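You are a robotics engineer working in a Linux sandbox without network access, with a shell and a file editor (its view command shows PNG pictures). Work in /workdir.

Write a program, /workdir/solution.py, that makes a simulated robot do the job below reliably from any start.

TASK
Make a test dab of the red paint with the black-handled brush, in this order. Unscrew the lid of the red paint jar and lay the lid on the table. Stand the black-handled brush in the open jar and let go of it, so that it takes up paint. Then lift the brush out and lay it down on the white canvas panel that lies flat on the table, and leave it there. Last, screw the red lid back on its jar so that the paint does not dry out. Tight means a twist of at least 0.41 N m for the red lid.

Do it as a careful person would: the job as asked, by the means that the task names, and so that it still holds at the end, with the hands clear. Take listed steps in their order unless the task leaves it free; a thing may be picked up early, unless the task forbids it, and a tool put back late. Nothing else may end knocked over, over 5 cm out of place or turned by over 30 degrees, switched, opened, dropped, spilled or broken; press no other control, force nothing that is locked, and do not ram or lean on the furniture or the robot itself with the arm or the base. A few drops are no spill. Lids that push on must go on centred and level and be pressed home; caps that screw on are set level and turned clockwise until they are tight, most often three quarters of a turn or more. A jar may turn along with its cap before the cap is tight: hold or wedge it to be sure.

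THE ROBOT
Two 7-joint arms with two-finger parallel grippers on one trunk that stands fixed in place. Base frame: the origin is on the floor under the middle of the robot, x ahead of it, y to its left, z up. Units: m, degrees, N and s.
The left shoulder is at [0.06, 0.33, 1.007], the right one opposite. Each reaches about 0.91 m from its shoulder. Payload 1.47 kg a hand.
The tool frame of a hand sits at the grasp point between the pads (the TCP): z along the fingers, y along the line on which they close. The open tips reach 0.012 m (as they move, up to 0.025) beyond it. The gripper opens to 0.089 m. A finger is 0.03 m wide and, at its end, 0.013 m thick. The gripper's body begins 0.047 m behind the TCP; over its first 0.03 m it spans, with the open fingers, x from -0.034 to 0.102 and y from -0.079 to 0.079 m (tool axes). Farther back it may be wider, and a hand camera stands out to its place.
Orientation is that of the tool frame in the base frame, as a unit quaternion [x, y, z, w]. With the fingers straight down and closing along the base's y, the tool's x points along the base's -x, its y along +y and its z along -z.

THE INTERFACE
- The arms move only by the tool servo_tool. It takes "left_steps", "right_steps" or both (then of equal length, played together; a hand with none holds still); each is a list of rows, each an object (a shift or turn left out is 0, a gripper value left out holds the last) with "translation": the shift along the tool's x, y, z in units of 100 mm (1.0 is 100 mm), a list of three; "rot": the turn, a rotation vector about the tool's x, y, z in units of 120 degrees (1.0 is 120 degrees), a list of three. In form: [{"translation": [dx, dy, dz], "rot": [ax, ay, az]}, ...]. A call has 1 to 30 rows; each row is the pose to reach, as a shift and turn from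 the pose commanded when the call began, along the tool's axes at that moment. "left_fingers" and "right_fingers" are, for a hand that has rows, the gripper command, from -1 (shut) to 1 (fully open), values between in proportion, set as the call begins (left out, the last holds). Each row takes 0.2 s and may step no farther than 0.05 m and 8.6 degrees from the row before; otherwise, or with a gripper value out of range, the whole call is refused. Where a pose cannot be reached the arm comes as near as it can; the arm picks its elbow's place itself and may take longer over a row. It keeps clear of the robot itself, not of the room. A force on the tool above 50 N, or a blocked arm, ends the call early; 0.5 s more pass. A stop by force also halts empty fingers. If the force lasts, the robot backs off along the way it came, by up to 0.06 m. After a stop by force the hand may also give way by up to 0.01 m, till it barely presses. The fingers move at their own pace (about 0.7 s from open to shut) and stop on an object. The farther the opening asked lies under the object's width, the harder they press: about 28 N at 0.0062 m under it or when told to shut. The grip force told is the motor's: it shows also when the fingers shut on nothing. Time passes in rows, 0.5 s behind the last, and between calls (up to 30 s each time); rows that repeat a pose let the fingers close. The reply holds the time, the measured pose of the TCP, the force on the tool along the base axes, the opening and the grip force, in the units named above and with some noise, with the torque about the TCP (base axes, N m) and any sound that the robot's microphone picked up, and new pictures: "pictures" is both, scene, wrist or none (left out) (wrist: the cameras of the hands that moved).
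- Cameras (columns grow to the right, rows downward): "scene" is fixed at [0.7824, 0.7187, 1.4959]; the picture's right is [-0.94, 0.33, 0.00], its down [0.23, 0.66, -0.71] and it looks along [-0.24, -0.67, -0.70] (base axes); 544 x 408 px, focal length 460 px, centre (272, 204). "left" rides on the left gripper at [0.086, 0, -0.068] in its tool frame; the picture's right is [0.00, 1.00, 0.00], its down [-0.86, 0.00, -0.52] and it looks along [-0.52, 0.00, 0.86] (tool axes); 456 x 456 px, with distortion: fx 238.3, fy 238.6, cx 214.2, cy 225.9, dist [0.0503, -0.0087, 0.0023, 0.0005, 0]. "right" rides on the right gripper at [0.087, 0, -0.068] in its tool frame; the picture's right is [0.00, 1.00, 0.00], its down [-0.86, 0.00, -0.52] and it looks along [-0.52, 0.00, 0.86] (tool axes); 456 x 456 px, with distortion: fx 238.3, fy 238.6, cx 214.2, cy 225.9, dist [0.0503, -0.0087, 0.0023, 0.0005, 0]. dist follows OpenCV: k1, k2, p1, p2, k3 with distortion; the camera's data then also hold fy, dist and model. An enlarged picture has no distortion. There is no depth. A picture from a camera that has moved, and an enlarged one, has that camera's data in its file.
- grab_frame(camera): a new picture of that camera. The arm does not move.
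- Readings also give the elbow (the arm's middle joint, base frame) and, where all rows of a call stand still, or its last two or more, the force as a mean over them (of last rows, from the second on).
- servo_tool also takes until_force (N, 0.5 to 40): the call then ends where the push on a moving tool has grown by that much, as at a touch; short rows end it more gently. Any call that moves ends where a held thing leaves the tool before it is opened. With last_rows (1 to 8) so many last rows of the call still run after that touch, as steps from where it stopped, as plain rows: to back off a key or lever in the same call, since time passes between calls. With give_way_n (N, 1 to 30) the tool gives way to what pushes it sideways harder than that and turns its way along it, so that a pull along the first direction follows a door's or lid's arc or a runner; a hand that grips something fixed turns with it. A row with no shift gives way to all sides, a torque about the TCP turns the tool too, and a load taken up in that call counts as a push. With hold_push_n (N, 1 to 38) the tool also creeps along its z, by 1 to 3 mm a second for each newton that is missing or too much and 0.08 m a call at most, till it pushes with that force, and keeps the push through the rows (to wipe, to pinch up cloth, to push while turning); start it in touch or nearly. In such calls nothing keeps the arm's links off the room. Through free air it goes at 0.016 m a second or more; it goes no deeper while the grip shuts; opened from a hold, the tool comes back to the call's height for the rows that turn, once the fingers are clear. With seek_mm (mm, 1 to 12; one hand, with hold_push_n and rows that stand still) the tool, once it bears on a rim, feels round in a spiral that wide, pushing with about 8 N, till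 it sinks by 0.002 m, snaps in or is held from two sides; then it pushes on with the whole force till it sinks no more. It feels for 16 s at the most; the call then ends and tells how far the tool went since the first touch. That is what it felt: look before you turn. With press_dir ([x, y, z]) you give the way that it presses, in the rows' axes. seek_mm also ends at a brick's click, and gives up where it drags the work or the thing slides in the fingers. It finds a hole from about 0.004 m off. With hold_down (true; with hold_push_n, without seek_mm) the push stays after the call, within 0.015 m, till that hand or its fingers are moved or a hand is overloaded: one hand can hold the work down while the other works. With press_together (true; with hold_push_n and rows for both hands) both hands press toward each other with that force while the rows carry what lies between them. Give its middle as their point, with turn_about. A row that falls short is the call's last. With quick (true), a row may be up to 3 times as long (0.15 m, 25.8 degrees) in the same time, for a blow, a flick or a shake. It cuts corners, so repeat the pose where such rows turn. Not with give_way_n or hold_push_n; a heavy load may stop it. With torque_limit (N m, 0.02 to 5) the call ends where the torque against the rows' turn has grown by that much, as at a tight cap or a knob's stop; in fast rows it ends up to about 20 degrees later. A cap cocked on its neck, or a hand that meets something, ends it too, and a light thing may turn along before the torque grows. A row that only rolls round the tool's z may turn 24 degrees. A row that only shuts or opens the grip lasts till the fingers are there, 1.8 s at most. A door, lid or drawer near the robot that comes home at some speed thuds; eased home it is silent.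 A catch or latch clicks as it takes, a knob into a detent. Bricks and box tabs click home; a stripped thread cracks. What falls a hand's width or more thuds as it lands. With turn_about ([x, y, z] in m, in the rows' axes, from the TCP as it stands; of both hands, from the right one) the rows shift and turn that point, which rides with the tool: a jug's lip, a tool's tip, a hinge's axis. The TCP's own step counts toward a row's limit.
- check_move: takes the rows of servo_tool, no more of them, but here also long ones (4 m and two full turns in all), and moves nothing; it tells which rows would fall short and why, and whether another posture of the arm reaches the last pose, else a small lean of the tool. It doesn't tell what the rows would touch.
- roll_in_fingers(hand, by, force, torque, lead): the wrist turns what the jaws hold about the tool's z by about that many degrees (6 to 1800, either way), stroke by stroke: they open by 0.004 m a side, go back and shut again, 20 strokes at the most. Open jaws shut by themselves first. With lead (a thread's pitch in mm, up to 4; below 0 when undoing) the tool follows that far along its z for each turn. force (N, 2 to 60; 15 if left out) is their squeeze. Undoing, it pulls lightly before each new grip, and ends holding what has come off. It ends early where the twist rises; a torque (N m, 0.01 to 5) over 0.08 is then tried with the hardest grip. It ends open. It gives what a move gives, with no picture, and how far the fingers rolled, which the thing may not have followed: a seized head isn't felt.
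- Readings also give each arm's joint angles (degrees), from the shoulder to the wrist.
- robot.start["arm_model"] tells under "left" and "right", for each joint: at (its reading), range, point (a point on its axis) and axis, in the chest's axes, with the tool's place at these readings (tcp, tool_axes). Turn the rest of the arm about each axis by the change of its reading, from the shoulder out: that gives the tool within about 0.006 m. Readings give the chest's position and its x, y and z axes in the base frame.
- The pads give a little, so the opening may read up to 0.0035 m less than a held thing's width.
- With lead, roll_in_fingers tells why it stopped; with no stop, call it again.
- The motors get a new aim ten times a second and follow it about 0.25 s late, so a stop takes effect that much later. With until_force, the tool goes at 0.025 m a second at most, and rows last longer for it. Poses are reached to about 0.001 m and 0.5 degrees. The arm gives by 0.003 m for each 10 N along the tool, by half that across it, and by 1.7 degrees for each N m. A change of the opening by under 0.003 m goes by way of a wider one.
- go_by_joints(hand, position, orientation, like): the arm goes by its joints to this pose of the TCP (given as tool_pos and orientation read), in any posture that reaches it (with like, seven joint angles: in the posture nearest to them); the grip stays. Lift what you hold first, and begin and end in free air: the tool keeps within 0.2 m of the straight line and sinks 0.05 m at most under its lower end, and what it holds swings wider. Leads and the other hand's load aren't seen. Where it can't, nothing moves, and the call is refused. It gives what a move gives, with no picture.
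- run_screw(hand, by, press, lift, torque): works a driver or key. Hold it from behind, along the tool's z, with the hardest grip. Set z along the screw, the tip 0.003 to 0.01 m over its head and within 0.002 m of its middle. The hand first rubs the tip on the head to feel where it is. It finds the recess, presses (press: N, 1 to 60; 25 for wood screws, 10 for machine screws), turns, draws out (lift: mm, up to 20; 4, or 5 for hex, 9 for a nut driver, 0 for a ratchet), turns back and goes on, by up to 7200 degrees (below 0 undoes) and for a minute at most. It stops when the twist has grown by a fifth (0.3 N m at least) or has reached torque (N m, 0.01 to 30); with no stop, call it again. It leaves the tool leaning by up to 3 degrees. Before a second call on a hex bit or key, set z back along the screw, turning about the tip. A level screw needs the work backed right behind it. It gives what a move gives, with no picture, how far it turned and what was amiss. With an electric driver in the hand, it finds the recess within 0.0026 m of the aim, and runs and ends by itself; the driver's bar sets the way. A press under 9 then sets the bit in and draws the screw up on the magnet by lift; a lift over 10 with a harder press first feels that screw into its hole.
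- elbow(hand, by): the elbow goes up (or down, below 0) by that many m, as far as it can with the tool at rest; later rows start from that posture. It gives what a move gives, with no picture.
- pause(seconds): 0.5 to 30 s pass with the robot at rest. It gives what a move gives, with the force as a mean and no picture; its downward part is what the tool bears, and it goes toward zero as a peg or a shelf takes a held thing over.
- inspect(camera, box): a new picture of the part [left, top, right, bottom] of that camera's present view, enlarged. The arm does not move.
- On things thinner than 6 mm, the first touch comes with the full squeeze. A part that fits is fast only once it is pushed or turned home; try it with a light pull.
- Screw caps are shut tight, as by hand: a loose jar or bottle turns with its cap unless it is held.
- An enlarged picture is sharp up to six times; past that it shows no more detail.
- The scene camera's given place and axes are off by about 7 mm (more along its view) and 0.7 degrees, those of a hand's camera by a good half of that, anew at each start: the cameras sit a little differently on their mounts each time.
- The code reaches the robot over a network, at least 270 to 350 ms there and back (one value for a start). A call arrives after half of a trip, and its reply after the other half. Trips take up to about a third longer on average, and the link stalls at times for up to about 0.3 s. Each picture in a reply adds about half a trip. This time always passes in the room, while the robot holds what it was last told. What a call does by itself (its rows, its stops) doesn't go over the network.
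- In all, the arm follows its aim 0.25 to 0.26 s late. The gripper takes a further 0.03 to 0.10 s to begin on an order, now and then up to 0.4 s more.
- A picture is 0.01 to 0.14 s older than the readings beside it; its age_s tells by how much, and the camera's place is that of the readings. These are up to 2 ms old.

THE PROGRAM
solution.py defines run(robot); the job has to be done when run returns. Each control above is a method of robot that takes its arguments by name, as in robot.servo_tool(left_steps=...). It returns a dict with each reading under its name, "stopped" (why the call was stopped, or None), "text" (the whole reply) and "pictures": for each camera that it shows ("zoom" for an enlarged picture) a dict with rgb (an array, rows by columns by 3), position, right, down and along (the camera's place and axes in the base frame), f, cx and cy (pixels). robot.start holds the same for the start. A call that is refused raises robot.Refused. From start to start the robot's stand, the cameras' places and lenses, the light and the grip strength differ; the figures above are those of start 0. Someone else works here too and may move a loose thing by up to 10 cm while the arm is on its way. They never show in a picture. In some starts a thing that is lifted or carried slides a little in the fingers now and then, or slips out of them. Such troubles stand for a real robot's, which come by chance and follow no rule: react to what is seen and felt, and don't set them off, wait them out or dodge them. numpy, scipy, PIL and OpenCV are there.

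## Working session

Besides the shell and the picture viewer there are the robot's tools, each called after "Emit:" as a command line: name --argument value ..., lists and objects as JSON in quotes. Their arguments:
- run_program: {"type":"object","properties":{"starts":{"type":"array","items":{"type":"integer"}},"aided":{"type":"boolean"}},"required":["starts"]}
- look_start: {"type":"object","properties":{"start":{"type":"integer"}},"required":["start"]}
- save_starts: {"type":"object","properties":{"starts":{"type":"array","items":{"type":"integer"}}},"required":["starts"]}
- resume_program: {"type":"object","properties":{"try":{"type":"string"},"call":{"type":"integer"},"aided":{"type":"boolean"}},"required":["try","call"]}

Start 0 reads:
clock: 0.0
left_tool_pos: [0.3882, 0.2525, 1.0527]
left_orientation: [0.0, 1.0, 0.0, 0.0]
left_force: [-0.8, -0.8, 0.2]
left_torque: [-0.01, 0.04, 0.05]
left_finger_gap: 0.0887
left_grip_force: 0.1
left_joint angles: [66.7, -38.6, -38.9, 127.8, -23.2, 84.5, -143.2]
left_elbow: [0.0317, 0.4806, 1.2622]
right_tool_pos: [0.3831, -0.0806, 1.0875]
right_orientation: [0.0, 1.0, 0.0, 0.0]
right_force: [1.1, -0.3, -0.6]
right_torque: [-0.03, -0.02, -0.03]
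right_finger_gap: 0.0886
right_grip_force: 0.1
right_joint angles: [43.6, -13.6, -5.2, 111.3, -1.2, 82.2, -141.2]
right_elbow: [0.0484, -0.3466, 1.3045]
chest position: [-0.0, -0.0001, 1.0071]
chest axes: [[1.0, -0.0002, 0.0], [0.0002, 1.0, 0.0], [0.0, 0.0, 1.0]]
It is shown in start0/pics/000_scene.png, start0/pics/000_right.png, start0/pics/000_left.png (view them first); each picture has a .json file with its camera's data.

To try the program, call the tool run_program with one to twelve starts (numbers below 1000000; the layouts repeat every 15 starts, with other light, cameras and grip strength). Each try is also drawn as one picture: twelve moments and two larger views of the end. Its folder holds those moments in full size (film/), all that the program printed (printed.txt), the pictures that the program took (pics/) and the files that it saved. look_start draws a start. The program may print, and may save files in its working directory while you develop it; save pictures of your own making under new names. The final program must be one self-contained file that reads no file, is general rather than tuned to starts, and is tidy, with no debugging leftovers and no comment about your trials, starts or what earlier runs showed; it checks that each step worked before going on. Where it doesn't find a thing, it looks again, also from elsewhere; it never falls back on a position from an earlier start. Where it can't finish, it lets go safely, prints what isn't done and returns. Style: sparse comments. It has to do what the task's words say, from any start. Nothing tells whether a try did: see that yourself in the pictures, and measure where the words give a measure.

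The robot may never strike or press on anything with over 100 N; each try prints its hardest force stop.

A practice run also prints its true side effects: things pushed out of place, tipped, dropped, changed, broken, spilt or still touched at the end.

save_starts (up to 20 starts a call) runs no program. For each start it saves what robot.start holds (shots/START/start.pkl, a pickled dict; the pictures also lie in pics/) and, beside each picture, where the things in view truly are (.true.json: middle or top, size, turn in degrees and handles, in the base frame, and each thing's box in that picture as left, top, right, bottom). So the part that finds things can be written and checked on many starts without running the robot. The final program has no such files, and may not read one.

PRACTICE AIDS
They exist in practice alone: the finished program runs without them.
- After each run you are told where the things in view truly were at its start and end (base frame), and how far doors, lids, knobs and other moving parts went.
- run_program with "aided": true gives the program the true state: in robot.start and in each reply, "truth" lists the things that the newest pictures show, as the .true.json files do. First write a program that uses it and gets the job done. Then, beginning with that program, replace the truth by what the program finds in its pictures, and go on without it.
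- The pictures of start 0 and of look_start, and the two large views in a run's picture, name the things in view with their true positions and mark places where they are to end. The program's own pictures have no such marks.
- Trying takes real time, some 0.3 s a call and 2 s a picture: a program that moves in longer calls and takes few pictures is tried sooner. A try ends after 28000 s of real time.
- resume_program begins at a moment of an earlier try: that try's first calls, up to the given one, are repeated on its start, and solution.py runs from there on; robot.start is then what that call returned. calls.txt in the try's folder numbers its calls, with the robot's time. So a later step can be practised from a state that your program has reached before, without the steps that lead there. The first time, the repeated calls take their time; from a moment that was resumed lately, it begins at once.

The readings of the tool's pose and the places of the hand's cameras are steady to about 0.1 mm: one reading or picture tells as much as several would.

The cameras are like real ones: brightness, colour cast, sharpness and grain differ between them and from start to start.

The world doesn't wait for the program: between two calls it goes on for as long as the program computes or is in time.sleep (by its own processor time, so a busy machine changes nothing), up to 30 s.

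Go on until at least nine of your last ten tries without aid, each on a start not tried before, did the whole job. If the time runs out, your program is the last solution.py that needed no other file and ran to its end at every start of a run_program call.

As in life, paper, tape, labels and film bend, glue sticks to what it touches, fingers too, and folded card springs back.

```bash
cd /workdir; ls -laR . | head -50; cat start0/pics/*.json; nproc; python3 -V; pip list 2>/dev/null
```

```text
.:
total 16
drwxr-xr-x  4 agent agent 4096 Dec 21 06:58 .
drwxr-xr-x 22 root  root  4096 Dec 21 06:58 ..
drwxr-xr-x  2 agent agent 4096 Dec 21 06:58 pics
drwxr-xr-x  3 agent agent 4096 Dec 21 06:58 start0

./pics:
total 8
drwxr-xr-x 2 agent agent 4096 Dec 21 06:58 .
drwxr-xr-x 4 agent agent 4096 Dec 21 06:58 ..

./start0:
total 12
drwxr-xr-x 3 agent agent 4096 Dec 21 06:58 .
drwxr-xr-x 4 agent agent 4096 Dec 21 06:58 ..
drwxr-xr-x 2 agent agent 4096 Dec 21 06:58 pics

./start0/pics:
total 784
drwxr-xr-x 2 agent agent   4096 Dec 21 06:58 .
drwxr-xr-x 3 agent agent   4096 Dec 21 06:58 ..
-rw-r--r-- 1 agent agent    272 Jan  1  1970 000_left.json
-rw-r--r-- 1 agent agent 241170 Jan  1  1970 000_left.png
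-rw-r--r-- 1 agent agent    272 Jan  1  1970 000_right.json
-rw-r--r-- 1 agent agent 240725 Jan  1  1970 000_right.png
-rw-r--r-- 1 agent agent    197 Jan  1  1970 000_scene.json
-rw-r--r-- 1 agent agent 297907 Jan  1  1970 000_scene.png
{"position": [0.3013, 0.252, 1.1206], "right": [-0.0011, 1.0, 0.0005], "down": [0.8561, 0.0006, 0.5167], "along": [0.5167, 0.0009, -0.8561], "f": 238.3, "cx": 214.2, "cy": 225.9, "fy": 238.6, "dist": [0.0503, -0.0087, 0.0023, 0.0005, 0], "model": "radial", "age_s": 0.052}{"position": [0.2965, -0.0808, 1.1546], "right": [-0.0011, 1.0, 0.0004], "down": [0.856, 0.0008, 0.5171], "along": [0.5171, 0.0008, -0.856], "f": 238.3, "cx": 214.2, "cy": 225.9, "fy": 238.6, "dist": [0.0503, -0.0087, 0.0023, 0.0005, 0], "model": "radial", "age_s": 0.045}{"position": [0.7824, 0.7187, 1.4959], "right": [-0.9424, 0.3346, 0.0], "down": [0.2343, 0.6598, -0.714], "along": [-0.2389, -0.6729, -0.7001], "f": 459.5, "cx": 272.0, "cy": 204.0, "age_s": 0.051}2
Python 3.13.15
```

View /workdir/start0/pics/000_scene.png

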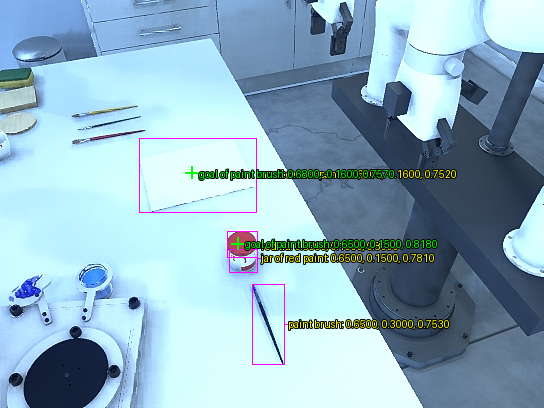

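View /workdir/start0/pics/000_right.png

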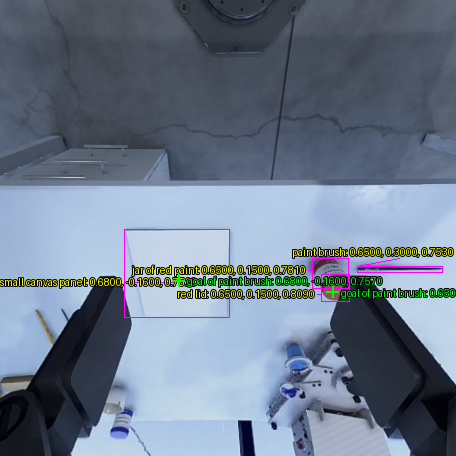

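View /workdir/start0/pics/000_left.png

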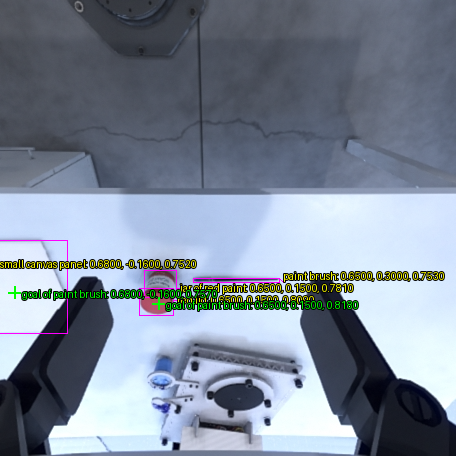

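Emit:
save_starts --starts '[0,1,2,3,4,5,6,7,8,9,10,11,12,13,14,15,16,17,18,19]'

```text
shots/0: start.pkl, pics/000_scene.true.json, pics/000_right.true.json, pics/000_left.true.json
shots/1: start.pkl, pics/000_scene.true.json, pics/000_right.true.json, pics/000_left.true.json
shots/2: start.pkl, pics/000_scene.true.json, pics/000_right.true.json, pics/000_left.true.json
shots/3: start.pkl, pics/000_scene.true.json, pics/000_right.true.json, pics/000_left.true.json
shots/4: start.pkl, pics/000_scene.true.json, pics/000_right.true.json, pics/000_left.true.json
shots/5: start.pkl, pics/000_scene.true.json, pics/000_right.true.json, pics/000_left.true.json
shots/6: start.pkl, pics/000_scene.true.json, pics/000_right.true.json, pics/000_left.true.json
shots/7: start.pkl, pics/000_scene.true.json, pics/000_right.true.json, pics/000_left.true.json
shots/8: start.pkl, pics/000_scene.true.json, pics/000_right.true.json, pics/000_left.true.json
shots/9: start.pkl, pics/000_scene.true.json, pics/000_right.true.json, pics/000_left.true.json
shots/10: start.pkl, pics/000_scene.true.json, pics/000_right.true.json, pics/000_left.true.json
shots/11: start.pkl, pics/000_scene.true.json, pics/000_right.true.json, pics/000_left.true.json
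shots/12: start.pkl, pics/000_scene.true.json, pics/000_right.true.json, pics/000_left.true.json
shots/13: start.pkl, pics/000_scene.true.json, pics/000_right.true.json, pics/000_left.true.json
shots/14: start.pkl, pics/000_scene.true.json, pics/000_right.true.json, pics/000_left.true.json
shots/15: start.pkl, pics/000_scene.true.json, pics/000_right.true.json, pics/000_left.true.json
shots/16: start.pkl, pics/000_scene.true.json, pics/000_right.true.json, pics/000_left.true.json
shots/17: start.pkl, pics/000_scene.true.json, pics/000_right.true.json, pics/000_left.true.json
shots/18: start.pkl, pics/000_scene.true.json, pics/000_right.true.json, pics/000_left.true.json
shots/19: start.pkl, pics/000_scene.true.json, pics/000_right.true.json, pics/000_left.true.json
```

```bash
cd /workdir; ls shots/0 shots/0/pics; cat shots/0/pics/000_scene.true.json; echo; python3 -c "
import pickle, pprint
s=pickle.load(open('shots/0/start.pkl','rb'))
for k,v in s.items():
    if k=='pictures':
        for c,p in v.items(): print(c,{a:(b if a!='rgb' else b.shape) for a,b in p.items()})
    else: print(k, v)
"; python3 -c "import cv2, scipy, numpy, PIL; print(cv2.__version__, scipy.__version__, numpy.__version__, PIL.__version__)"; python3 -c "import matplotlib"; python3 -c "import mujoco"
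```

```text
shots/0:
pics
start.pkl

shots/0/pics:
000_left.json
000_left.png
000_left.true.json
000_right.json
000_right.png
000_right.true.json
000_scene.json
000_scene.png
000_scene.true.json
{"time_s": 0.0, "things": [{"name": "jar of red paint", "centre": [0.65, 0.15, 0.781], "size": [0.055, 0.055, 0.062], "yaw": -90.0, "tilt": 0, "foot_top_z": [0.75, 0.812], "box": [229, 249, 257, 272]}, {"name": "paint brush", "centre": [0.65, 0.3, 0.753], "size": [0.175, 0.007, 0.007], "yaw": -90.0, "tilt": 1, "foot_top_z": [0.748, 0.758], "box": [252, 284, 284, 364]}, {"name": "small canvas panel", "centre": [0.68, -0.16, 0.752], "size": [0.203, 0.254, 0.004], "yaw": -90.0, "tilt": 0, "foot_top_z": [0.75, 0.754], "box": [139, 138, 256, 212]}, {"name": "red lid", "centre": [0.65, 0.15, 0.809], "size": [0.058, 0.058, 0.012], "yaw": -90.0, "tilt": 0, "foot_top_z": [0.803, 0.815], "box": [227, 231, 257, 257]}]}
stopped None
text clock: 0.0
left_tool_pos: [0.3882, 0.2525, 1.0527]
left_orientation: [0.0, 1.0, 0.0, 0.0]
left_force: [-0.8, -0.8, 0.2]
left_torque: [-0.01, 0.04, 0.05]
left_finger_gap: 0.0887
left_grip_force: 0.1
left_joint angles: [66.7, -38.6, -38.9, 127.8, -23.2, 84.5, -143.2]
left_elbow: [0.0317, 0.4806, 1.2622]
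right_tool_pos: [0.3831, -0.0806, 1.0875]
right_orientation: [0.0, 1.0, 0.0, 0.0]
right_force: [1.1, -0.3, -0.6]
right_torque: [-0.03, -0.02, -0.03]
right_finger_gap: 0.0886
right_grip_force: 0.1
right_joint angles: [43.6, -13.6, -5.2, 111.3, -1.2, 82.2, -141.2]
right_elbow: [0.0484, -0.3466, 1.3045]
chest position: [-0.0, -0.0001, 1.0071]
chest axes: [[1.0, -0.0002, 0.0], [0.0002, 1.0, 0.0], [0.0, 0.0, 1.0]]
clock 0.0
left_tool_pos [0.3882, 0.2525, 1.0527]
left_orientation [0.0, 1.0, 0.0, 0.0]
left_force [-0.8, -0.8, 0.2]
left_torque [-0.01, 0.04, 0.05]
left_finger_gap 0.0887
left_grip_force 0.1
left_joint angles [66.7, -38.6, -38.9, 127.8, -23.2, 84.5, -143.2]
left_elbow [0.0317, 0.4806, 1.2622]
right_tool_pos [0.3831, -0.0806, 1.0875]
right_orientation [0.0, 1.0, 0.0, 0.0]
right_force [1.1, -0.3, -0.6]
right_torque [-0.03, -0.02, -0.03]
right_finger_gap 0.0886
right_grip_force 0.1
right_joint angles [43.6, -13.6, -5.2, 111.3, -1.2, 82.2, -141.2]
right_elbow [0.0484, -0.3466, 1.3045]
chest position [-0.0, -0.0001, 1.0071]
chest axes [[1.0, -0.0002, 0.0], [0.0002, 1.0, 0.0], [0.0, 0.0, 1.0]]
scene {'position': array([0.7824, 0.7187, 1.4959]), 'right': array([-0.9424,  0.3346,  0.    ]), 'down': array([ 0.2343,  0.6598, -0.714 ]), 'along': array([-0.2389, -0.6729, -0.7001]), 'f': 459.5, 'cx': 272.0, 'cy': 204.0, 'age_s': 0.051, 'rgb': (408, 544, 3)}
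right {'position': array([ 0.2965, -0.0808,  1.1546]), 'right': array([-1.1e-03,  1.0e+00,  4.0e-04]), 'down': array([8.560e-01, 8.000e-04, 5.171e-01]), 'along': array([ 5.171e-01,  8.000e-04, -8.560e-01]), 'f': 238.3, 'cx': 214.2, 'cy': 225.9, 'fy': 238.6, 'dist': array([ 0.0503, -0.0087,  0.0023,  0.0005,  0.    ]), 'model': 'radial', 'age_s': 0.045, 'rgb': (456, 456, 3)}
left {'position': array([0.3013, 0.252 , 1.1206]), 'right': array([-1.1e-03,  1.0e+00,  5.0e-04]), 'down': array([8.561e-01, 6.000e-04, 5.167e-01]), 'along': array([ 0.5167,  0.0009, -0.8561]), 'f': 238.3, 'cx': 214.2, 'cy': 225.9, 'fy': 238.6, 'dist': array([ 0.0503, -0.0087,  0.0023,  0.0005,  0.    ]), 'model': 'radial', 'age_s': 0.052, 'rgb': (456, 456, 3)}
arm_model {'left': {'at': [66.7, -38.62, -38.93, 127.84, -23.19, 84.52, -143.22], 'range': [[-175.0, 175.0], [-116.0, 118.0], [-175.0, 175.0], [-3.0, 181.0], [-175.0, 175.0], [-95.0, 178.0], [-175.0, 175.0]], 'point': [[0.06, 0.33, 0.0], [0.06, 0.33, 0.0], [-0.0124, 0.498, 0.2289], [0.0306, 0.4817, 0.2544], [0.3273, 0.2979, 0.2925], [0.3273, 0.2979, 0.2925], [0.3882, 0.2524, 0.1954]], 'axis': [[0.0, 0.0, -1.0], [0.9184, 0.3956, 0.0], [0.2469, -0.5732, -0.7813], [0.5202, 0.7587, -0.3922], [-0.7971, 0.5962, 0.0959], [0.5989, 0.8008, -0.0003], [0.0006, 0.0, 1.0]], 'slides': [False, False, False, False, False, False, False], 'tcp': [0.3881, 0.2524, 0.0456], 'tool_axes': [[-1.0, 0.0001, 0.0006], [0.0001, 1.0, 0.0], [-0.0006, 0.0, -1.0]]}, 'right': {'at': [43.63, -13.6, -5.17, 111.34, -1.23, 82.21, -141.22], 'range': [[-175.0, 175.0], [-116.0, 118.0], [-175.0, 175.0], [-3.0, 181.0], [-175.0, 175.0], [-95.0, 178.0], [-175.0, 175.0]], 'point': [[0.06, -0.33, 0.0], [0.06, -0.33, 0.0], [0.0101, -0.3776, 0.2848], [0.0502, -0.3459, 0.2971], [0.324, -0.1281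, 0.3274], [0.324, -0.1281, 0.3274], [0.3832, -0.0805, 0.2304]], 'axis': [[0.0, 0.0, 1.0], [-0.69, 0.7238, 0.0], [-0.1702, -0.1623, 0.9719], [-0.6238, 0.7813, 0.0212], [0.7724, 0.6205, -0.1355], [-0.6262, 0.7796, 0.0], [0.0001, 0.0001, -1.0]], 'slides': [False, False, False, False, False, False, False], 'tcp': [0.3832, -0.0805, 0.0806], 'tool_axes': [[-1.0, 0.0001, -0.0001], [0.0001, 1.0, 0.0001], [0.0001, 0.0001, -1.0]]}}
4.12.0 1.16.1 2.3.5 12.3.0Traceback (most recent call last):
  File "<string>", line 1, in <module>
    import matplotlib
ModuleNotFoundError: No module named 'matplotlib'
```

```bash
cd /workdir; mkdir -p tmp; python3 -c "
import pickle, numpy as np, cv2
ims=[]
for i in range(16):
    s=pickle.load(open(f'shots/{i}/start.pkl','rb'))
    im=s['pictures']['scene']['rgb'].copy()
    cv2.putText(im,str(i),(5,25),0,0.8,(255,255,0),2)
    ims.append(im)
for k in range(2):
    g=ims[k*8:k*8+8]+[np.zeros_like(ims[0])]
    m=np.vstack([np.hstack(g[r*3:r*3+3]) for r in range(3)])
    cv2.imwrite(f'tmp/m{k}.png',m[...,::-1])
"
```

```text
(no output)
```

View /workdir/tmp/m0.png

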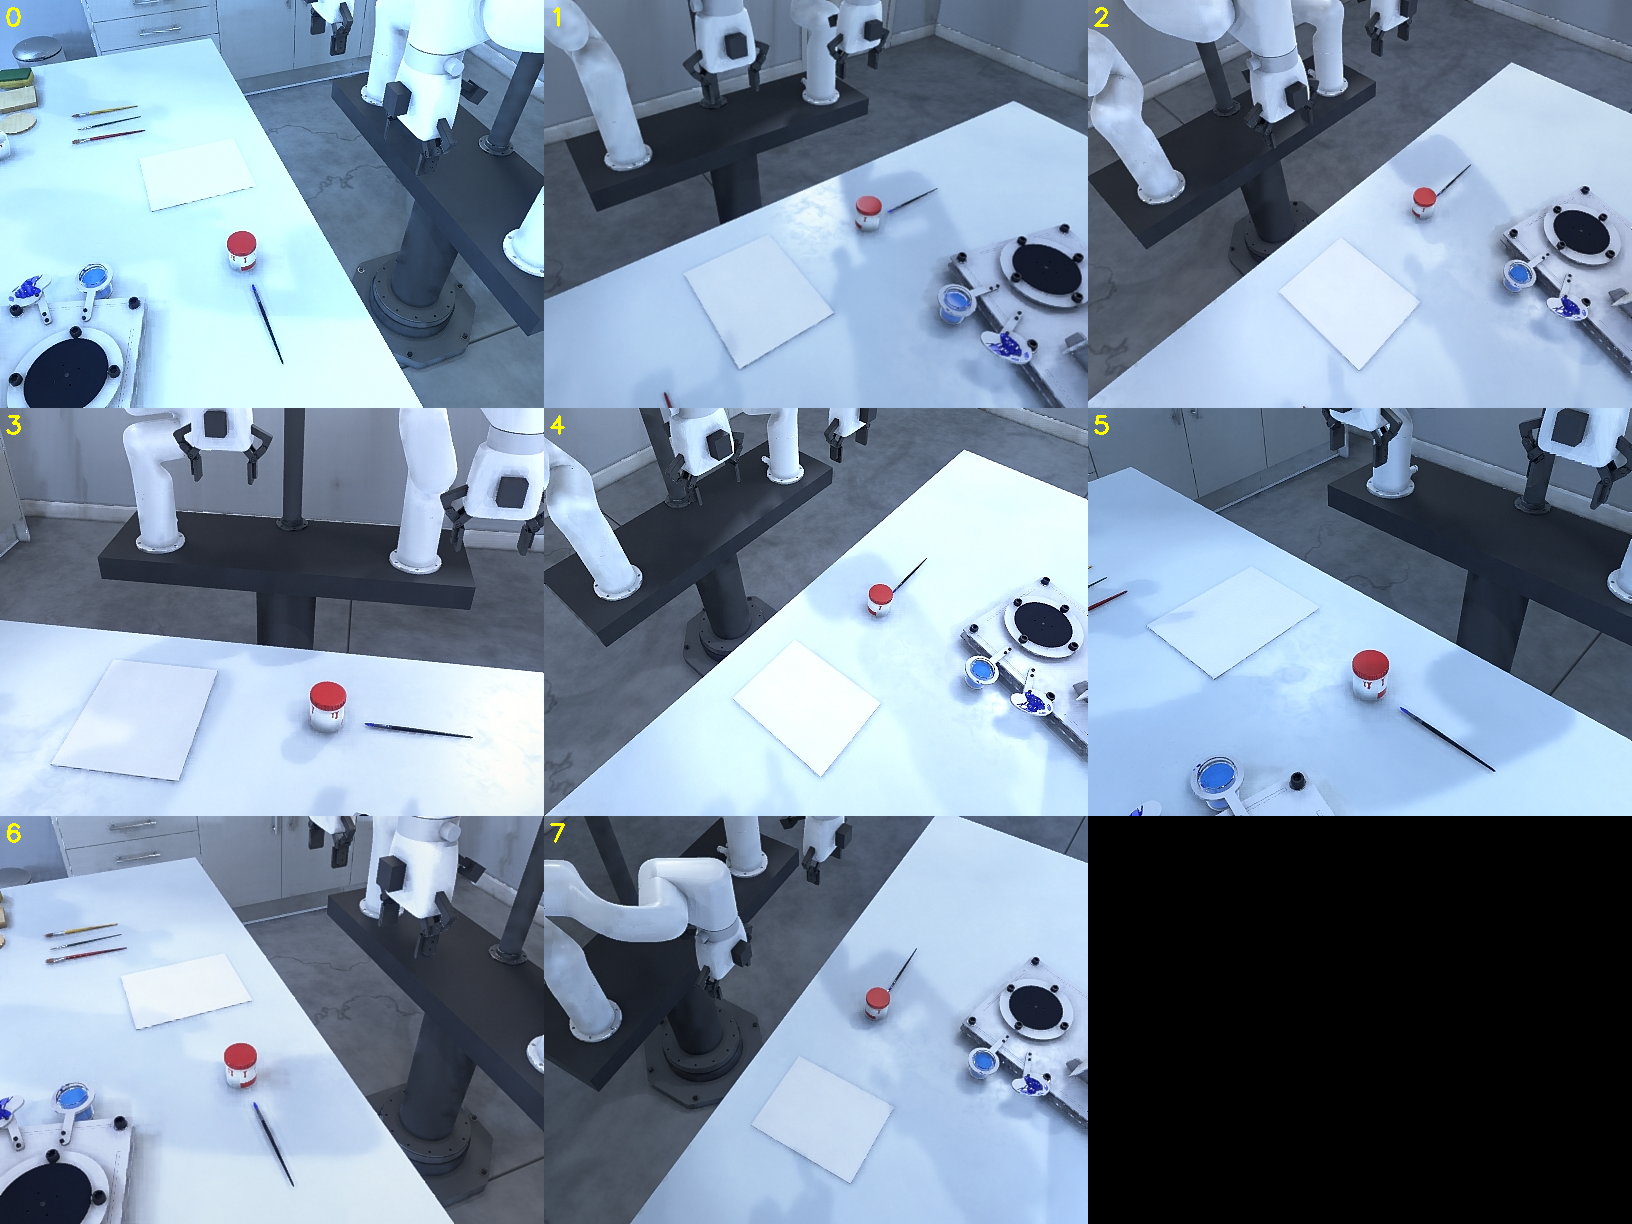

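View /workdir/tmp/m1.png

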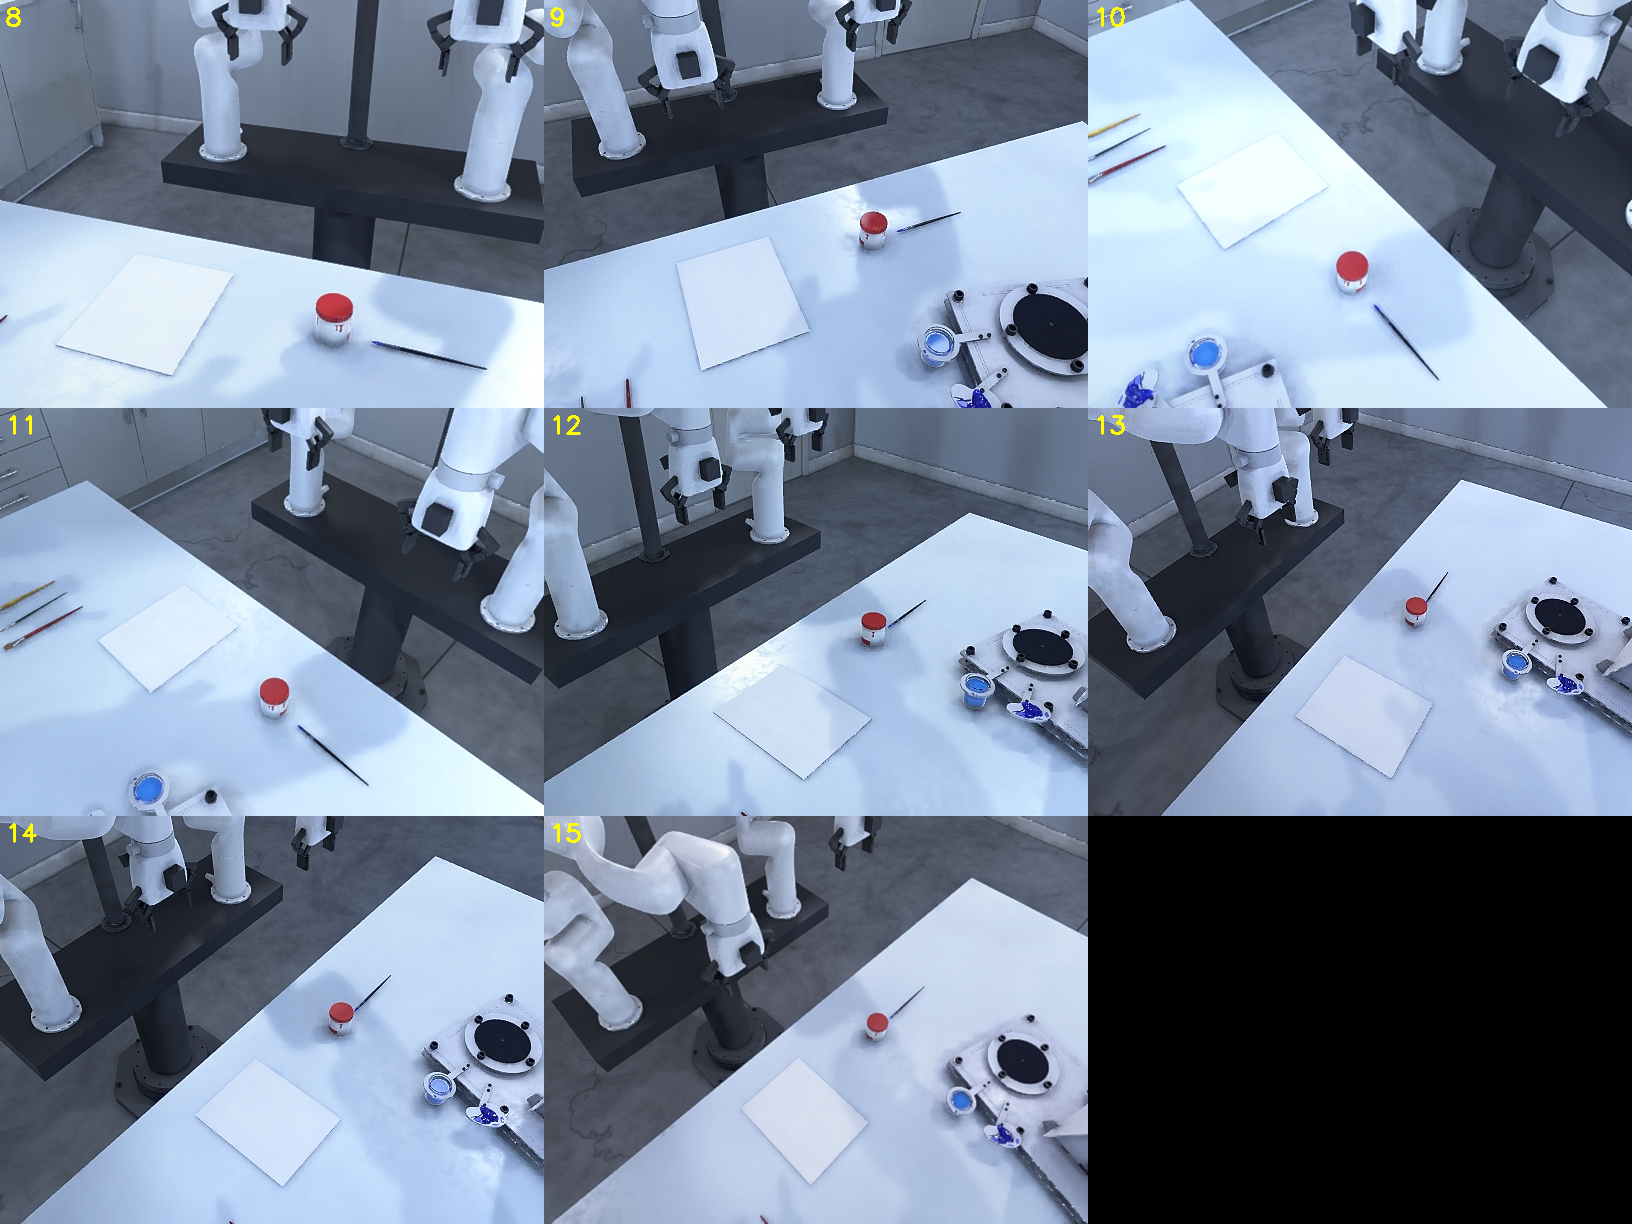

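```bash
cd /workdir; python3 -c "
import json,pickle,numpy as np
for i in range(20):
    s=pickle.load(open(f'shots/{i}/start.pkl','rb'))
    T={}
    for c in ['scene','left','right']:
        for t in json.load(open(f'shots/{i}/pics/000_{c}.true.json'))['things']:
            T.setdefault(t['name'],t).setdefault('c','');T[t['name']]['c']+=c[0]
    print(i,'L',s['left_tool_pos'],'R',s['right_tool_pos'],'chest',s['chest position'],'cam',s['pictures']['scene']['position'],s['pictures']['scene']['f'],s['pictures']['left']['f'],s['pictures']['left']['rgb'].shape)
    for n,t in sorted(T.items()): print('    ',n,t['centre'],t['size'],t['yaw'],t['foot_top_z'],t['c'])
"
```

```text
0 L [0.3882, 0.2525, 1.0527] R [0.3831, -0.0806, 1.0875] chest [-0.0, -0.0001, 1.0071] cam [0.7824 0.7187 1.4959] 459.5 238.3 (456, 456, 3)
     jar of red paint [0.65, 0.15, 0.781] [0.055, 0.055, 0.062] -90.0 [0.75, 0.812] slr
     paint brush [0.65, 0.3, 0.753] [0.175, 0.007, 0.007] -90.0 [0.748, 0.758] slr
     red lid [0.65, 0.15, 0.809] [0.058, 0.058, 0.012] -90.0 [0.803, 0.815] slr
     small canvas panel [0.68, -0.16, 0.752] [0.203, 0.254, 0.004] -90.0 [0.75, 0.754] slr
1 L [0.4306, 0.1701, 1.024] R [0.4367, -0.1532, 1.0618] chest [-0.0001, 0.0001, 1.0068] cam [ 1.1696 -0.4714  1.4472] 432.9 238.3 (456, 456, 3)
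     jar of red paint [0.65, 0.05, 0.781] [0.055, 0.055, 0.062] -90.0 [0.75, 0.812] slr
     paint brush [0.65, 0.2, 0.753] [0.175, 0.007, 0.007] -90.0 [0.748, 0.758] slr
     red lid [0.65, 0.05, 0.809] [0.058, 0.058, 0.012] -90.0 [0.803, 0.815] slr
     small canvas panel [0.68, -0.26, 0.752] [0.203, 0.254, 0.004] -90.0 [0.75, 0.754] slr
2 L [0.4026, 0.2286, 1.0809] R [0.4437, -0.1318, 1.0601] chest [0.0001, -0.0001, 1.0071] cam [ 0.9626 -0.4739  1.5744] 389.4 238.3 (456, 456, 3)
     jar of red paint [0.65, 0.1, 0.781] [0.055, 0.055, 0.062] -90.0 [0.75, 0.812] slr
     paint brush [0.65, 0.25, 0.753] [0.175, 0.007, 0.007] -90.0 [0.748, 0.758] slr
     red lid [0.65, 0.1, 0.809] [0.058, 0.058, 0.012] -90.0 [0.803, 0.815] slr
     small canvas panel [0.68, -0.21, 0.752] [0.203, 0.254, 0.004] -90.0 [0.75, 0.754] slr
3 L [0.5099, 0.376, 1.0319] R [0.3859, -0.0681, 1.0682] chest [0.0, 0.0001, 1.0071] cam [1.3155 0.1607 1.4356] 556.5 238.3 (456, 456, 3)
     jar of red paint [0.65, 0.15, 0.781] [0.055, 0.055, 0.062] -90.0 [0.75, 0.812] slr
     paint brush [0.65, 0.3, 0.753] [0.175, 0.007, 0.007] -90.0 [0.748, 0.758] slr
     red lid [0.65, 0.15, 0.809] [0.058, 0.058, 0.012] -90.0 [0.803, 0.815] slr
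     small canvas panel [0.68, -0.16, 0.752] [0.203, 0.254, 0.004] -90.0 [0.75, 0.754] slr
4 L [0.4209, 0.1924, 1.044] R [0.3595, -0.1556, 1.0996] chest [0.0001, -0.0001, 1.0071] cam [ 0.9426 -0.5331  1.5808] 406.4 238.3 (456, 456, 3)
     jar of red paint [0.65, 0.05, 0.781] [0.055, 0.055, 0.062] -90.0 [0.75, 0.812] slr
     paint brush [0.65, 0.2, 0.753] [0.175, 0.007, 0.007] -90.0 [0.748, 0.758] slr
     red lid [0.65, 0.05, 0.809] [0.058, 0.058, 0.012] -90.0 [0.803, 0.815] slr
     small canvas panel [0.68, -0.26, 0.752] [0.203, 0.254, 0.004] -90.0 [0.75, 0.754] slr
5 L [0.3952, 0.2409, 1.0707] R [0.4509, -0.1036, 1.0413] chest [-0.0, -0.0, 1.007] cam [1.1362 0.4915 1.443 ] 560.5 238.3 (456, 456, 3)
     jar of red paint [0.65, 0.1, 0.781] [0.055, 0.055, 0.062] -90.0 [0.75, 0.812] slr
     paint brush [0.65, 0.25, 0.753] [0.175, 0.007, 0.007] -90.0 [0.748, 0.758] slr
     red lid [0.65, 0.1, 0.809] [0.058, 0.058, 0.012] -90.0 [0.803, 0.815] slr
     small canvas panel [0.68, -0.21, 0.752] [0.203, 0.254, 0.004] -90.0 [0.75, 0.754] slr
6 L [0.4036, 0.2264, 1.0443] R [0.385, -0.072, 1.0554] chest [0.0001, 0.0001, 1.007] cam [0.832  0.7493 1.4357] 494.1 238.3 (456, 456, 3)
     jar of red paint [0.65, 0.15, 0.781] [0.055, 0.055, 0.062] -90.0 [0.75, 0.812] slr
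     paint brush [0.65, 0.3, 0.753] [0.175, 0.007, 0.007] -90.0 [0.748, 0.758] slr
     red lid [0.65, 0.15, 0.809] [0.058, 0.058, 0.012] -90.0 [0.803, 0.815] slr
     small canvas panel [0.68, -0.16, 0.752] [0.203, 0.254, 0.004] -90.0 [0.75, 0.754] slr
7 L [0.4384, 0.1484, 1.0536] R [0.4194, -0.196, 1.0237] chest [-0.0002, -0.0002, 1.007] cam [ 0.9221 -0.6865  1.9313] 560.5 238.3 (456, 456, 3)
     jar of red paint [0.65, 0.05, 0.781] [0.055, 0.055, 0.062] -90.0 [0.75, 0.812] slr
     paint brush [0.65, 0.2, 0.753] [0.175, 0.007, 0.007] -90.0 [0.748, 0.758] slr
     red lid [0.65, 0.05, 0.809] [0.058, 0.058, 0.012] -90.0 [0.803, 0.815] slr
     small canvas panel [0.68, -0.26, 0.752] [0.203, 0.254, 0.004] -90.0 [0.75, 0.754] slr
8 L [0.3871, 0.2535, 1.1224] R [0.3748, -0.1137, 1.1109] chest [-0.0001, -0.0, 1.007] cam [1.3151 0.2189 1.3976] 560.5 238.3 (456, 456, 3)
     jar of red paint [0.65, 0.1, 0.781] [0.055, 0.055, 0.062] -90.0 [0.75, 0.812] slr
     paint brush [0.65, 0.25, 0.753] [0.175, 0.007, 0.007] -90.0 [0.748, 0.758] slr
     red lid [0.65, 0.1, 0.809] [0.058, 0.058, 0.012] -90.0 [0.803, 0.815] slr
     small canvas panel [0.68, -0.21, 0.752] [0.203, 0.254, 0.004] -90.0 [0.75, 0.754] slr
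9 L [0.3857, 0.2553, 1.082] R [0.4395, -0.1452, 1.0463] chest [0.0, -0.0001, 1.007] cam [ 1.2203 -0.2114  1.4955] 449.2 238.3 (456, 456, 3)
     jar of red paint [0.65, 0.15, 0.781] [0.055, 0.055, 0.062] -90.0 [0.75, 0.812] slr
     paint brush [0.65, 0.3, 0.753] [0.175, 0.007, 0.007] -90.0 [0.748, 0.758] slr
     red lid [0.65, 0.15, 0.809] [0.058, 0.058, 0.012] -90.0 [0.803, 0.815] slr
     small canvas panel [0.68, -0.16, 0.752] [0.203, 0.254, 0.004] -90.0 [0.75, 0.754] slr
10 L [0.3672, 0.1363, 1.0978] R [0.4442, -0.1299, 1.0499] chest [0.0001, -0.0002, 1.0069] cam [0.9305 0.4043 1.6259] 509.1 238.3 (456, 456, 3)
     jar of red paint [0.65, 0.05, 0.781] [0.055, 0.055, 0.062] -90.0 [0.75, 0.812] slr
     paint brush [0.65, 0.2, 0.753] [0.175, 0.007, 0.007] -90.0 [0.748, 0.758] slr
     red lid [0.65, 0.05, 0.809] [0.058, 0.058, 0.012] -90.0 [0.803, 0.815] slr
     small canvas panel [0.68, -0.26, 0.752] [0.203, 0.254, 0.004] -90.0 [0.75, 0.754] slr
11 L [0.4025, 0.2286, 1.0788] R [0.3751, -0.1124, 1.1237] chest [0.0, 0.0001, 1.007] cam [1.0188 0.4411 1.5824] 461.8 238.3 (456, 456, 3)
     jar of red paint [0.65, 0.1, 0.781] [0.055, 0.055, 0.062] -90.0 [0.75, 0.812] slr
     paint brush [0.65, 0.25, 0.753] [0.175, 0.007, 0.007] -90.0 [0.748, 0.758] slr
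     red lid [0.65, 0.1, 0.809] [0.058, 0.058, 0.012] -90.0 [0.803, 0.815] slr
     small canvas panel [0.68, -0.21, 0.752] [0.203, 0.254, 0.004] -90.0 [0.75, 0.754] slr
12 L [0.3384, 0.1969, 1.1186] R [0.3647, -0.1432, 1.085] chest [0.0001, 0.0001, 1.0072] cam [ 1.2582 -0.7932  1.5873] 560.5 238.3 (456, 456, 3)
     jar of red paint [0.65, 0.1, 0.781] [0.055, 0.055, 0.062] -90.0 [0.75, 0.812] slr
     paint brush [0.65, 0.25, 0.753] [0.175, 0.007, 0.007] -90.0 [0.748, 0.758] slr
     red lid [0.65, 0.1, 0.809] [0.058, 0.058, 0.012] -90.0 [0.803, 0.815] slr
     small canvas panel [0.68, -0.21, 0.752] [0.203, 0.254, 0.004] -90.0 [0.75, 0.754] slr
13 L [0.3533, 0.169, 1.1326] R [0.3788, -0.0987, 1.0832] chest [-0.0001, 0.0001, 1.007] cam [ 0.8826 -0.561   1.5462] 371.9 238.3 (456, 456, 3)
     jar of red paint [0.65, 0.1, 0.781] [0.055, 0.055, 0.062] -90.0 [0.75, 0.812] slr
     paint brush [0.65, 0.25, 0.753] [0.175, 0.007, 0.007] -90.0 [0.748, 0.758] slr
     red lid [0.65, 0.1, 0.809] [0.058, 0.058, 0.012] -90.0 [0.803, 0.815] slr
     small canvas panel [0.68, -0.21, 0.752] [0.203, 0.254, 0.004] -90.0 [0.75, 0.754] slr
14 L [0.4455, 0.2386, 1.0937] R [0.3645, -0.1432, 1.1244] chest [0.0001, 0.0001, 1.0069] cam [ 1.0948 -0.6595  1.8424] 548.6 238.3 (456, 456, 3)
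     jar of red paint [0.65, 0.1, 0.781] [0.055, 0.055, 0.062] -90.0 [0.75, 0.812] slr
     paint brush [0.65, 0.25, 0.753] [0.175, 0.007, 0.007] -90.0 [0.748, 0.758] slr
     red lid [0.65, 0.1, 0.809] [0.058, 0.058, 0.012] -90.0 [0.803, 0.815] slr
     small canvas panel [0.68, -0.21, 0.752] [0.203, 0.254, 0.004] -90.0 [0.75, 0.754] slr
15 L [0.399, 0.2961, 1.1225] R [0.4519, -0.0998, 1.0536] chest [-0.0001, -0.0, 1.0071] cam [ 0.9104 -0.3369  1.6581] 365.2 238.3 (456, 456, 3)
     jar of red paint [0.65, 0.15, 0.781] [0.055, 0.055, 0.062] -90.0 [0.75, 0.812] slr
     paint brush [0.65, 0.3, 0.753] [0.175, 0.007, 0.007] -90.0 [0.748, 0.758] slr
     red lid [0.65, 0.15, 0.809] [0.058, 0.058, 0.012] -90.0 [0.803, 0.815] slr
     small canvas panel [0.68, -0.16, 0.752] [0.203, 0.254, 0.004] -90.0 [0.75, 0.754] slr
16 L [0.4292, 0.1731, 1.0562] R [0.4282, -0.1756, 1.0787] chest [-0.0, -0.0, 1.007] cam [ 1.117  -0.3277  1.5884] 437.1 238.3 (456, 456, 3)
     jar of red paint [0.65, 0.05, 0.781] [0.055, 0.055, 0.062] -90.0 [0.75, 0.812] slr
     paint brush [0.65, 0.2, 0.753] [0.175, 0.007, 0.007] -90.0 [0.748, 0.758] slr
     red lid [0.65, 0.05, 0.809] [0.058, 0.058, 0.012] -90.0 [0.803, 0.815] slr
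     small canvas panel [0.68, -0.26, 0.752] [0.203, 0.254, 0.004] -90.0 [0.75, 0.754] slr
17 L [0.3429, 0.189, 1.1329] R [0.3834, -0.0792, 1.0611] chest [0.0, -0.0001, 1.0069] cam [0.6051 0.7127 1.4892] 483.9 238.3 (456, 456, 3)
     jar of red paint [0.65, 0.1, 0.781] [0.055, 0.055, 0.062] -90.0 [0.75, 0.812] slr
     paint brush [0.65, 0.25, 0.753] [0.175, 0.007, 0.007] -90.0 [0.748, 0.758] slr
     red lid [0.65, 0.1, 0.809] [0.058, 0.058, 0.012] -90.0 [0.803, 0.815] slr
     small canvas panel [0.68, -0.21, 0.752] [0.203, 0.254, 0.004] -90.0 [0.75, 0.754] slr
18 L [0.3674, 0.2811, 1.1113] R [0.3742, -0.1161, 1.1045] chest [-0.0001, 0.0001, 1.0069] cam [0.7522 0.7161 1.5122] 436.9 238.3 (456, 456, 3)
     jar of red paint [0.65, 0.15, 0.781] [0.055, 0.055, 0.062] -90.0 [0.75, 0.812] slr
     paint brush [0.65, 0.3, 0.753] [0.175, 0.007, 0.007] -90.0 [0.748, 0.758] slr
     red lid [0.65, 0.15, 0.809] [0.058, 0.058, 0.012] -90.0 [0.803, 0.815] slr
     small canvas panel [0.68, -0.16, 0.752] [0.203, 0.254, 0.004] -90.0 [0.75, 0.754] slr
19 L [0.3423, 0.1907, 1.122] R [0.4287, -0.1745, 1.0736] chest [0.0001, -0.0001, 1.0068] cam [0.9416 0.8682 1.7042] 560.5 238.3 (456, 456, 3)
     jar of red paint [0.65, 0.05, 0.781] [0.055, 0.055, 0.062] -90.0 [0.75, 0.812] slr
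     paint brush [0.65, 0.2, 0.753] [0.175, 0.007, 0.007] -90.0 [0.748, 0.758] slr
     red lid [0.65, 0.05, 0.809] [0.058, 0.058, 0.012] -90.0 [0.803, 0.815] slr
     small canvas panel [0.68, -0.26, 0.752] [0.203, 0.254, 0.004] -90.0 [0.75, 0.754] slr
```

```bash
cd /workdir; mkdir -p dev; cat > dev/kin.py <<'EOF'
import numpy as np
from scipy.spatial.transform import Rotation as Rot

UP = np.array([0.0, 0.0, 1.0])


def unit(v):
    v = np.asarray(v, float)
    return v / np.linalg.norm(v)


def heading(deg):
    return np.array([np.cos(np.radians(deg)), np.sin(np.radians(deg)), 0.0])


def turn(axis, deg):
    return Rot.from_rotvec(unit(axis) * np.radians(deg)).as_matrix()


def frame(x, z):
    z = unit(z)
    x = unit(np.asarray(x, float) - np.dot(x, z) * z)
    return np.column_stack([x, np.cross(z, x), z])


def rotvec(R):
    return Rot.from_matrix(R).as_rotvec()


class Chain:
    """Forward and inverse kinematics of one arm, in the base frame."""

    def __init__(self, start, hand):
        m = start["arm_model"][hand]
        origin, axes = np.array(start["chest position"]), np.array(start["chest axes"]).T
        self.at = np.radians(m["at"])
        self.lo, self.hi = np.radians(m["range"]).T
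        self.points = np.array(m["point"]) @ axes.T + origin
        self.axes = np.array([unit(axes @ a) for a in m["axis"]])
        self.tcp = axes @ m["tcp"] + origin
        self.tool = Rot.from_matrix(axes @ np.array(m["tool_axes"]).T).as_matrix()
        self.shoulder = self.points[0]
        self.skew = np.array([np.cross(np.eye(3), a) for a in self.axes])
        self.skew2 = self.skew @ self.skew

    def forward(self, q):
        d = q - self.at
        turns = np.eye(3) + np.sin(d)[:, None, None] * self.skew + (1 - np.cos(d))[:, None, None] * self.skew2
        R, t = np.eye(3), np.zeros(3)
        points, axes = np.empty((7, 3)), np.empty((7, 3))
        for i in range(7):
            points[i], axes[i] = R @ self.points[i] + t, R @ self.axes[i]
            R = R @ turns[i]
            t = points[i] - R @ self.points[i]
        return R @ self.tcp + t, R @ self.tool, points, axes

    def inverse(self, p, R, q, margin=np.radians(6), steps=60):
        q = np.array(q, float)
        for _ in range(steps):
            tcp, tool, points, axes = self.forward(q)
            err = np.r_[p - tcp, 0.3 * rotvec(R @ tool.T)]
            size = np.linalg.norm(err)
            if size < 3e-4:
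                return q
            J = np.vstack([np.cross(axes, tcp - points).T, 0.3 * axes.T])
            step = J.T @ np.linalg.solve(J @ J.T + 4e-4 * np.eye(6), err * min(1, 0.1 / size))
            q = np.clip(q + step, self.lo + margin, self.hi - margin)
        return None
EOF
cat > dev/t1.py <<'EOF'
import pickle, numpy as np, sys
sys.path.insert(0,'dev')
from kin import *
np.set_printoptions(precision=3,suppress=True,linewidth=200)
s=pickle.load(open('shots/0/start.pkl','rb'))
def ray(p,u,v):
    d=p['along']+p['right']*(u-p['cx'])/p['f']+p['down']*(v-p['cy'])/p['f']; return d
p=s['pictures']['left']
for u,v in [(100,188),(214,188),(400,188)]:
    d=ray(p,u,v); print(p['position']+d*(0.75-p['position'][2])/d[2])
C=Chain(s,'right'); rng=np.random.default_rng(0)
print(np.degrees(C.at), C.forward(C.at)[:2])
for y in (0.05,0.15):
  for psi in (0,20,35,55,75,90):
    z=heading(psi)*np.cos(np.radians(8))-UP*np.sin(np.radians(8))
    R=frame(UP,z); P=np.array([0.65,y,0.78])-0.008*heading(psi)
    sols=[]
    for k in range(60):
        q=C.inverse(P,R,rng.uniform(C.lo,C.hi)*0.7 if k else C.at)
        if q is not None:
            f=C.forward(q); sols.append((f[2][4][2],q,f[2][3],f[2][4],k))
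    print(y,psi,len(sols))
    if sols:
        if sols[0][4]==0: print('   seed',np.degrees(sols[0][1]).round(),sols[0][2],sols[0][3])
        sols=[x for x in sols if x[1][1]<np.radians(118) and abs(x[1][0])<np.radians(100) and abs(x[1][2])<np.radians(100)]
        sols.sort(key=lambda x:-x[0])
        for x in sols[:1]+sols[-1:]: print('   ',np.degrees(x[1]).round(),x[2],x[3])
EOF
python3 dev/t1.py
```

```text
[0.452 0.063 0.75 ]
[0.452 0.252 0.75 ]
[0.451 0.56  0.75 ]
[  43.63  -13.6    -5.17  111.34   -1.23   82.21 -141.22] (array([ 0.383, -0.081,  1.088]), array([[-1.,  0.,  0.],
       [ 0.,  1.,  0.],
       [-0.,  0., -1.]]))
0.05 0 24
   seed [ 90. 110. -79.  67. 169. -21. -60.] [ 0.113 -0.058  0.899] [0.392 0.116 0.777]
    [ 99. 104. -83.  99. -55.  -4. 160.] [ 0.066 -0.043  0.93 ] [0.407 0.024 0.885]
    [ 75.  86. -36.  78.  83. -44. -10.] [ 0.165 -0.052  0.987] [0.387 0.063 0.74 ]
0.05 20 30
    [  34.   47.    4.  108. -160.   59.  169.] [ 0.265 -0.185  1.167] [ 0.427 -0.046  0.888]
    [ 52.  72. -14.  97.  27. -65.   7.] [ 0.252 -0.107  1.05 ] [ 0.406 -0.048  0.74 ]
0.05 35 25
    [  89.   80.  -60.  108. -166.   52. -124.] [ 0.109 -0.038  1.034] [ 0.412 -0.04   0.856]
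    [ 32.  70.  -0.  98.  -4. -70.   1.] [ 0.31  -0.177  1.059] [ 0.435 -0.102  0.739]
0.05 55 27
   seed [  27.   49.   -3.  105.  145.   61. -163.] [ 0.289 -0.218  1.16 ] [ 0.493 -0.136  0.886]
    [-16.  65.  47. 100. 130.  36. 169.] [ 0.34  -0.37   1.099] [ 0.523 -0.157  0.888]
    [  9.  74.  13.  90. -44. -62.   2.] [ 0.35  -0.27   1.039] [ 0.502 -0.167  0.739]
0.05 75 28
   seed [  20.   55.   -3.   94.  116.   68. -151.] [ 0.316 -0.242  1.132] [ 0.551 -0.175  0.88 ]
    [  -3.   59.   27.   92.  100.   51. -156.] [ 0.337 -0.321  1.116] [ 0.557 -0.176  0.883]
    [  6.  90.  12.  48. -87. -61.  40.] [ 0.35  -0.287  0.957] [ 0.63  -0.214  0.757]
0.05 90 20
   seed [  16.   63.   -3.   78.   98.   77. -141.] [ 0.335 -0.254  1.092] [ 0.602 -0.194  0.873]
    [   9.   63.    7.   78.   91.   71. -141.] [ 0.341 -0.278  1.091] [ 0.603 -0.194  0.873]
    [-32. 112.  84.  83. -24.  36. -92.] [ 0.317 -0.429  0.893] [ 0.574 -0.202  0.818]
0.15 0 13
    [ 70.  67. -28.  78. -99.  45. 151.] [ 0.181 -0.068  1.079] [0.407 0.113 0.88 ]
    [ -84. -110.   97.   84.   14.    9.   97.] [ 0.081 -0.052  0.902] [0.399 0.075 0.823]
0.15 20 31
    [  55.   57.  -12.   89. -143.   48.  169.] [ 0.225 -0.111  1.123] [0.427 0.054 0.888]
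    [ 65.  82. -24.  75.  46. -49.   0.] [ 0.205 -0.07   0.999] [0.403 0.059 0.739]
0.15 35 26
    [  58.   57.  -21.   92. -168.   47. -169.] [ 0.219 -0.107  1.124] [0.443 0.023 0.888]
    [ 43.  76.  -2.  82.   8. -60.  -1.] [ 0.278 -0.129  1.026] [0.434 0.    0.739]
0.15 55 26
   seed [  32.   55.    2.   91.  152.   51. -167.] [ 0.289 -0.184  1.13 ] [ 0.497 -0.038  0.887]
    [  3.  66.  40.  87. 142.  36. 169.] [ 0.342 -0.282  1.088] [ 0.523 -0.057  0.888]
    [ 20.  80.  16.  77. -36. -54.   1.] [ 0.335 -0.217  1.01 ] [ 0.5   -0.066  0.739]
0.15 75 17
   seed [  25.   61.    4.   81.  119.   57. -150.] [ 0.314 -0.208  1.103] [ 0.55  -0.075  0.879]
    [   1.   71.   41.   79.   96.   35. -157.] [ 0.349 -0.291  1.067] [ 0.558 -0.077  0.883]
    [  78.  112.  -84.   87. -166.   85.  -96.] [ 0.168 -0.078  0.892] [ 0.512 -0.073  0.823]
0.15 90 17
   seed [  22.   69.    3.   66.  100.   66. -137.] [ 0.33  -0.218  1.061] [ 0.598 -0.095  0.869]
    [  22.   69.    3.   66.  100.   66. -137.] [ 0.33  -0.218  1.061] [ 0.598 -0.095  0.869]
    [-15. 112.  88.  71. -22.  32. -93.] [ 0.336 -0.348  0.896] [ 0.574 -0.102  0.819]
```

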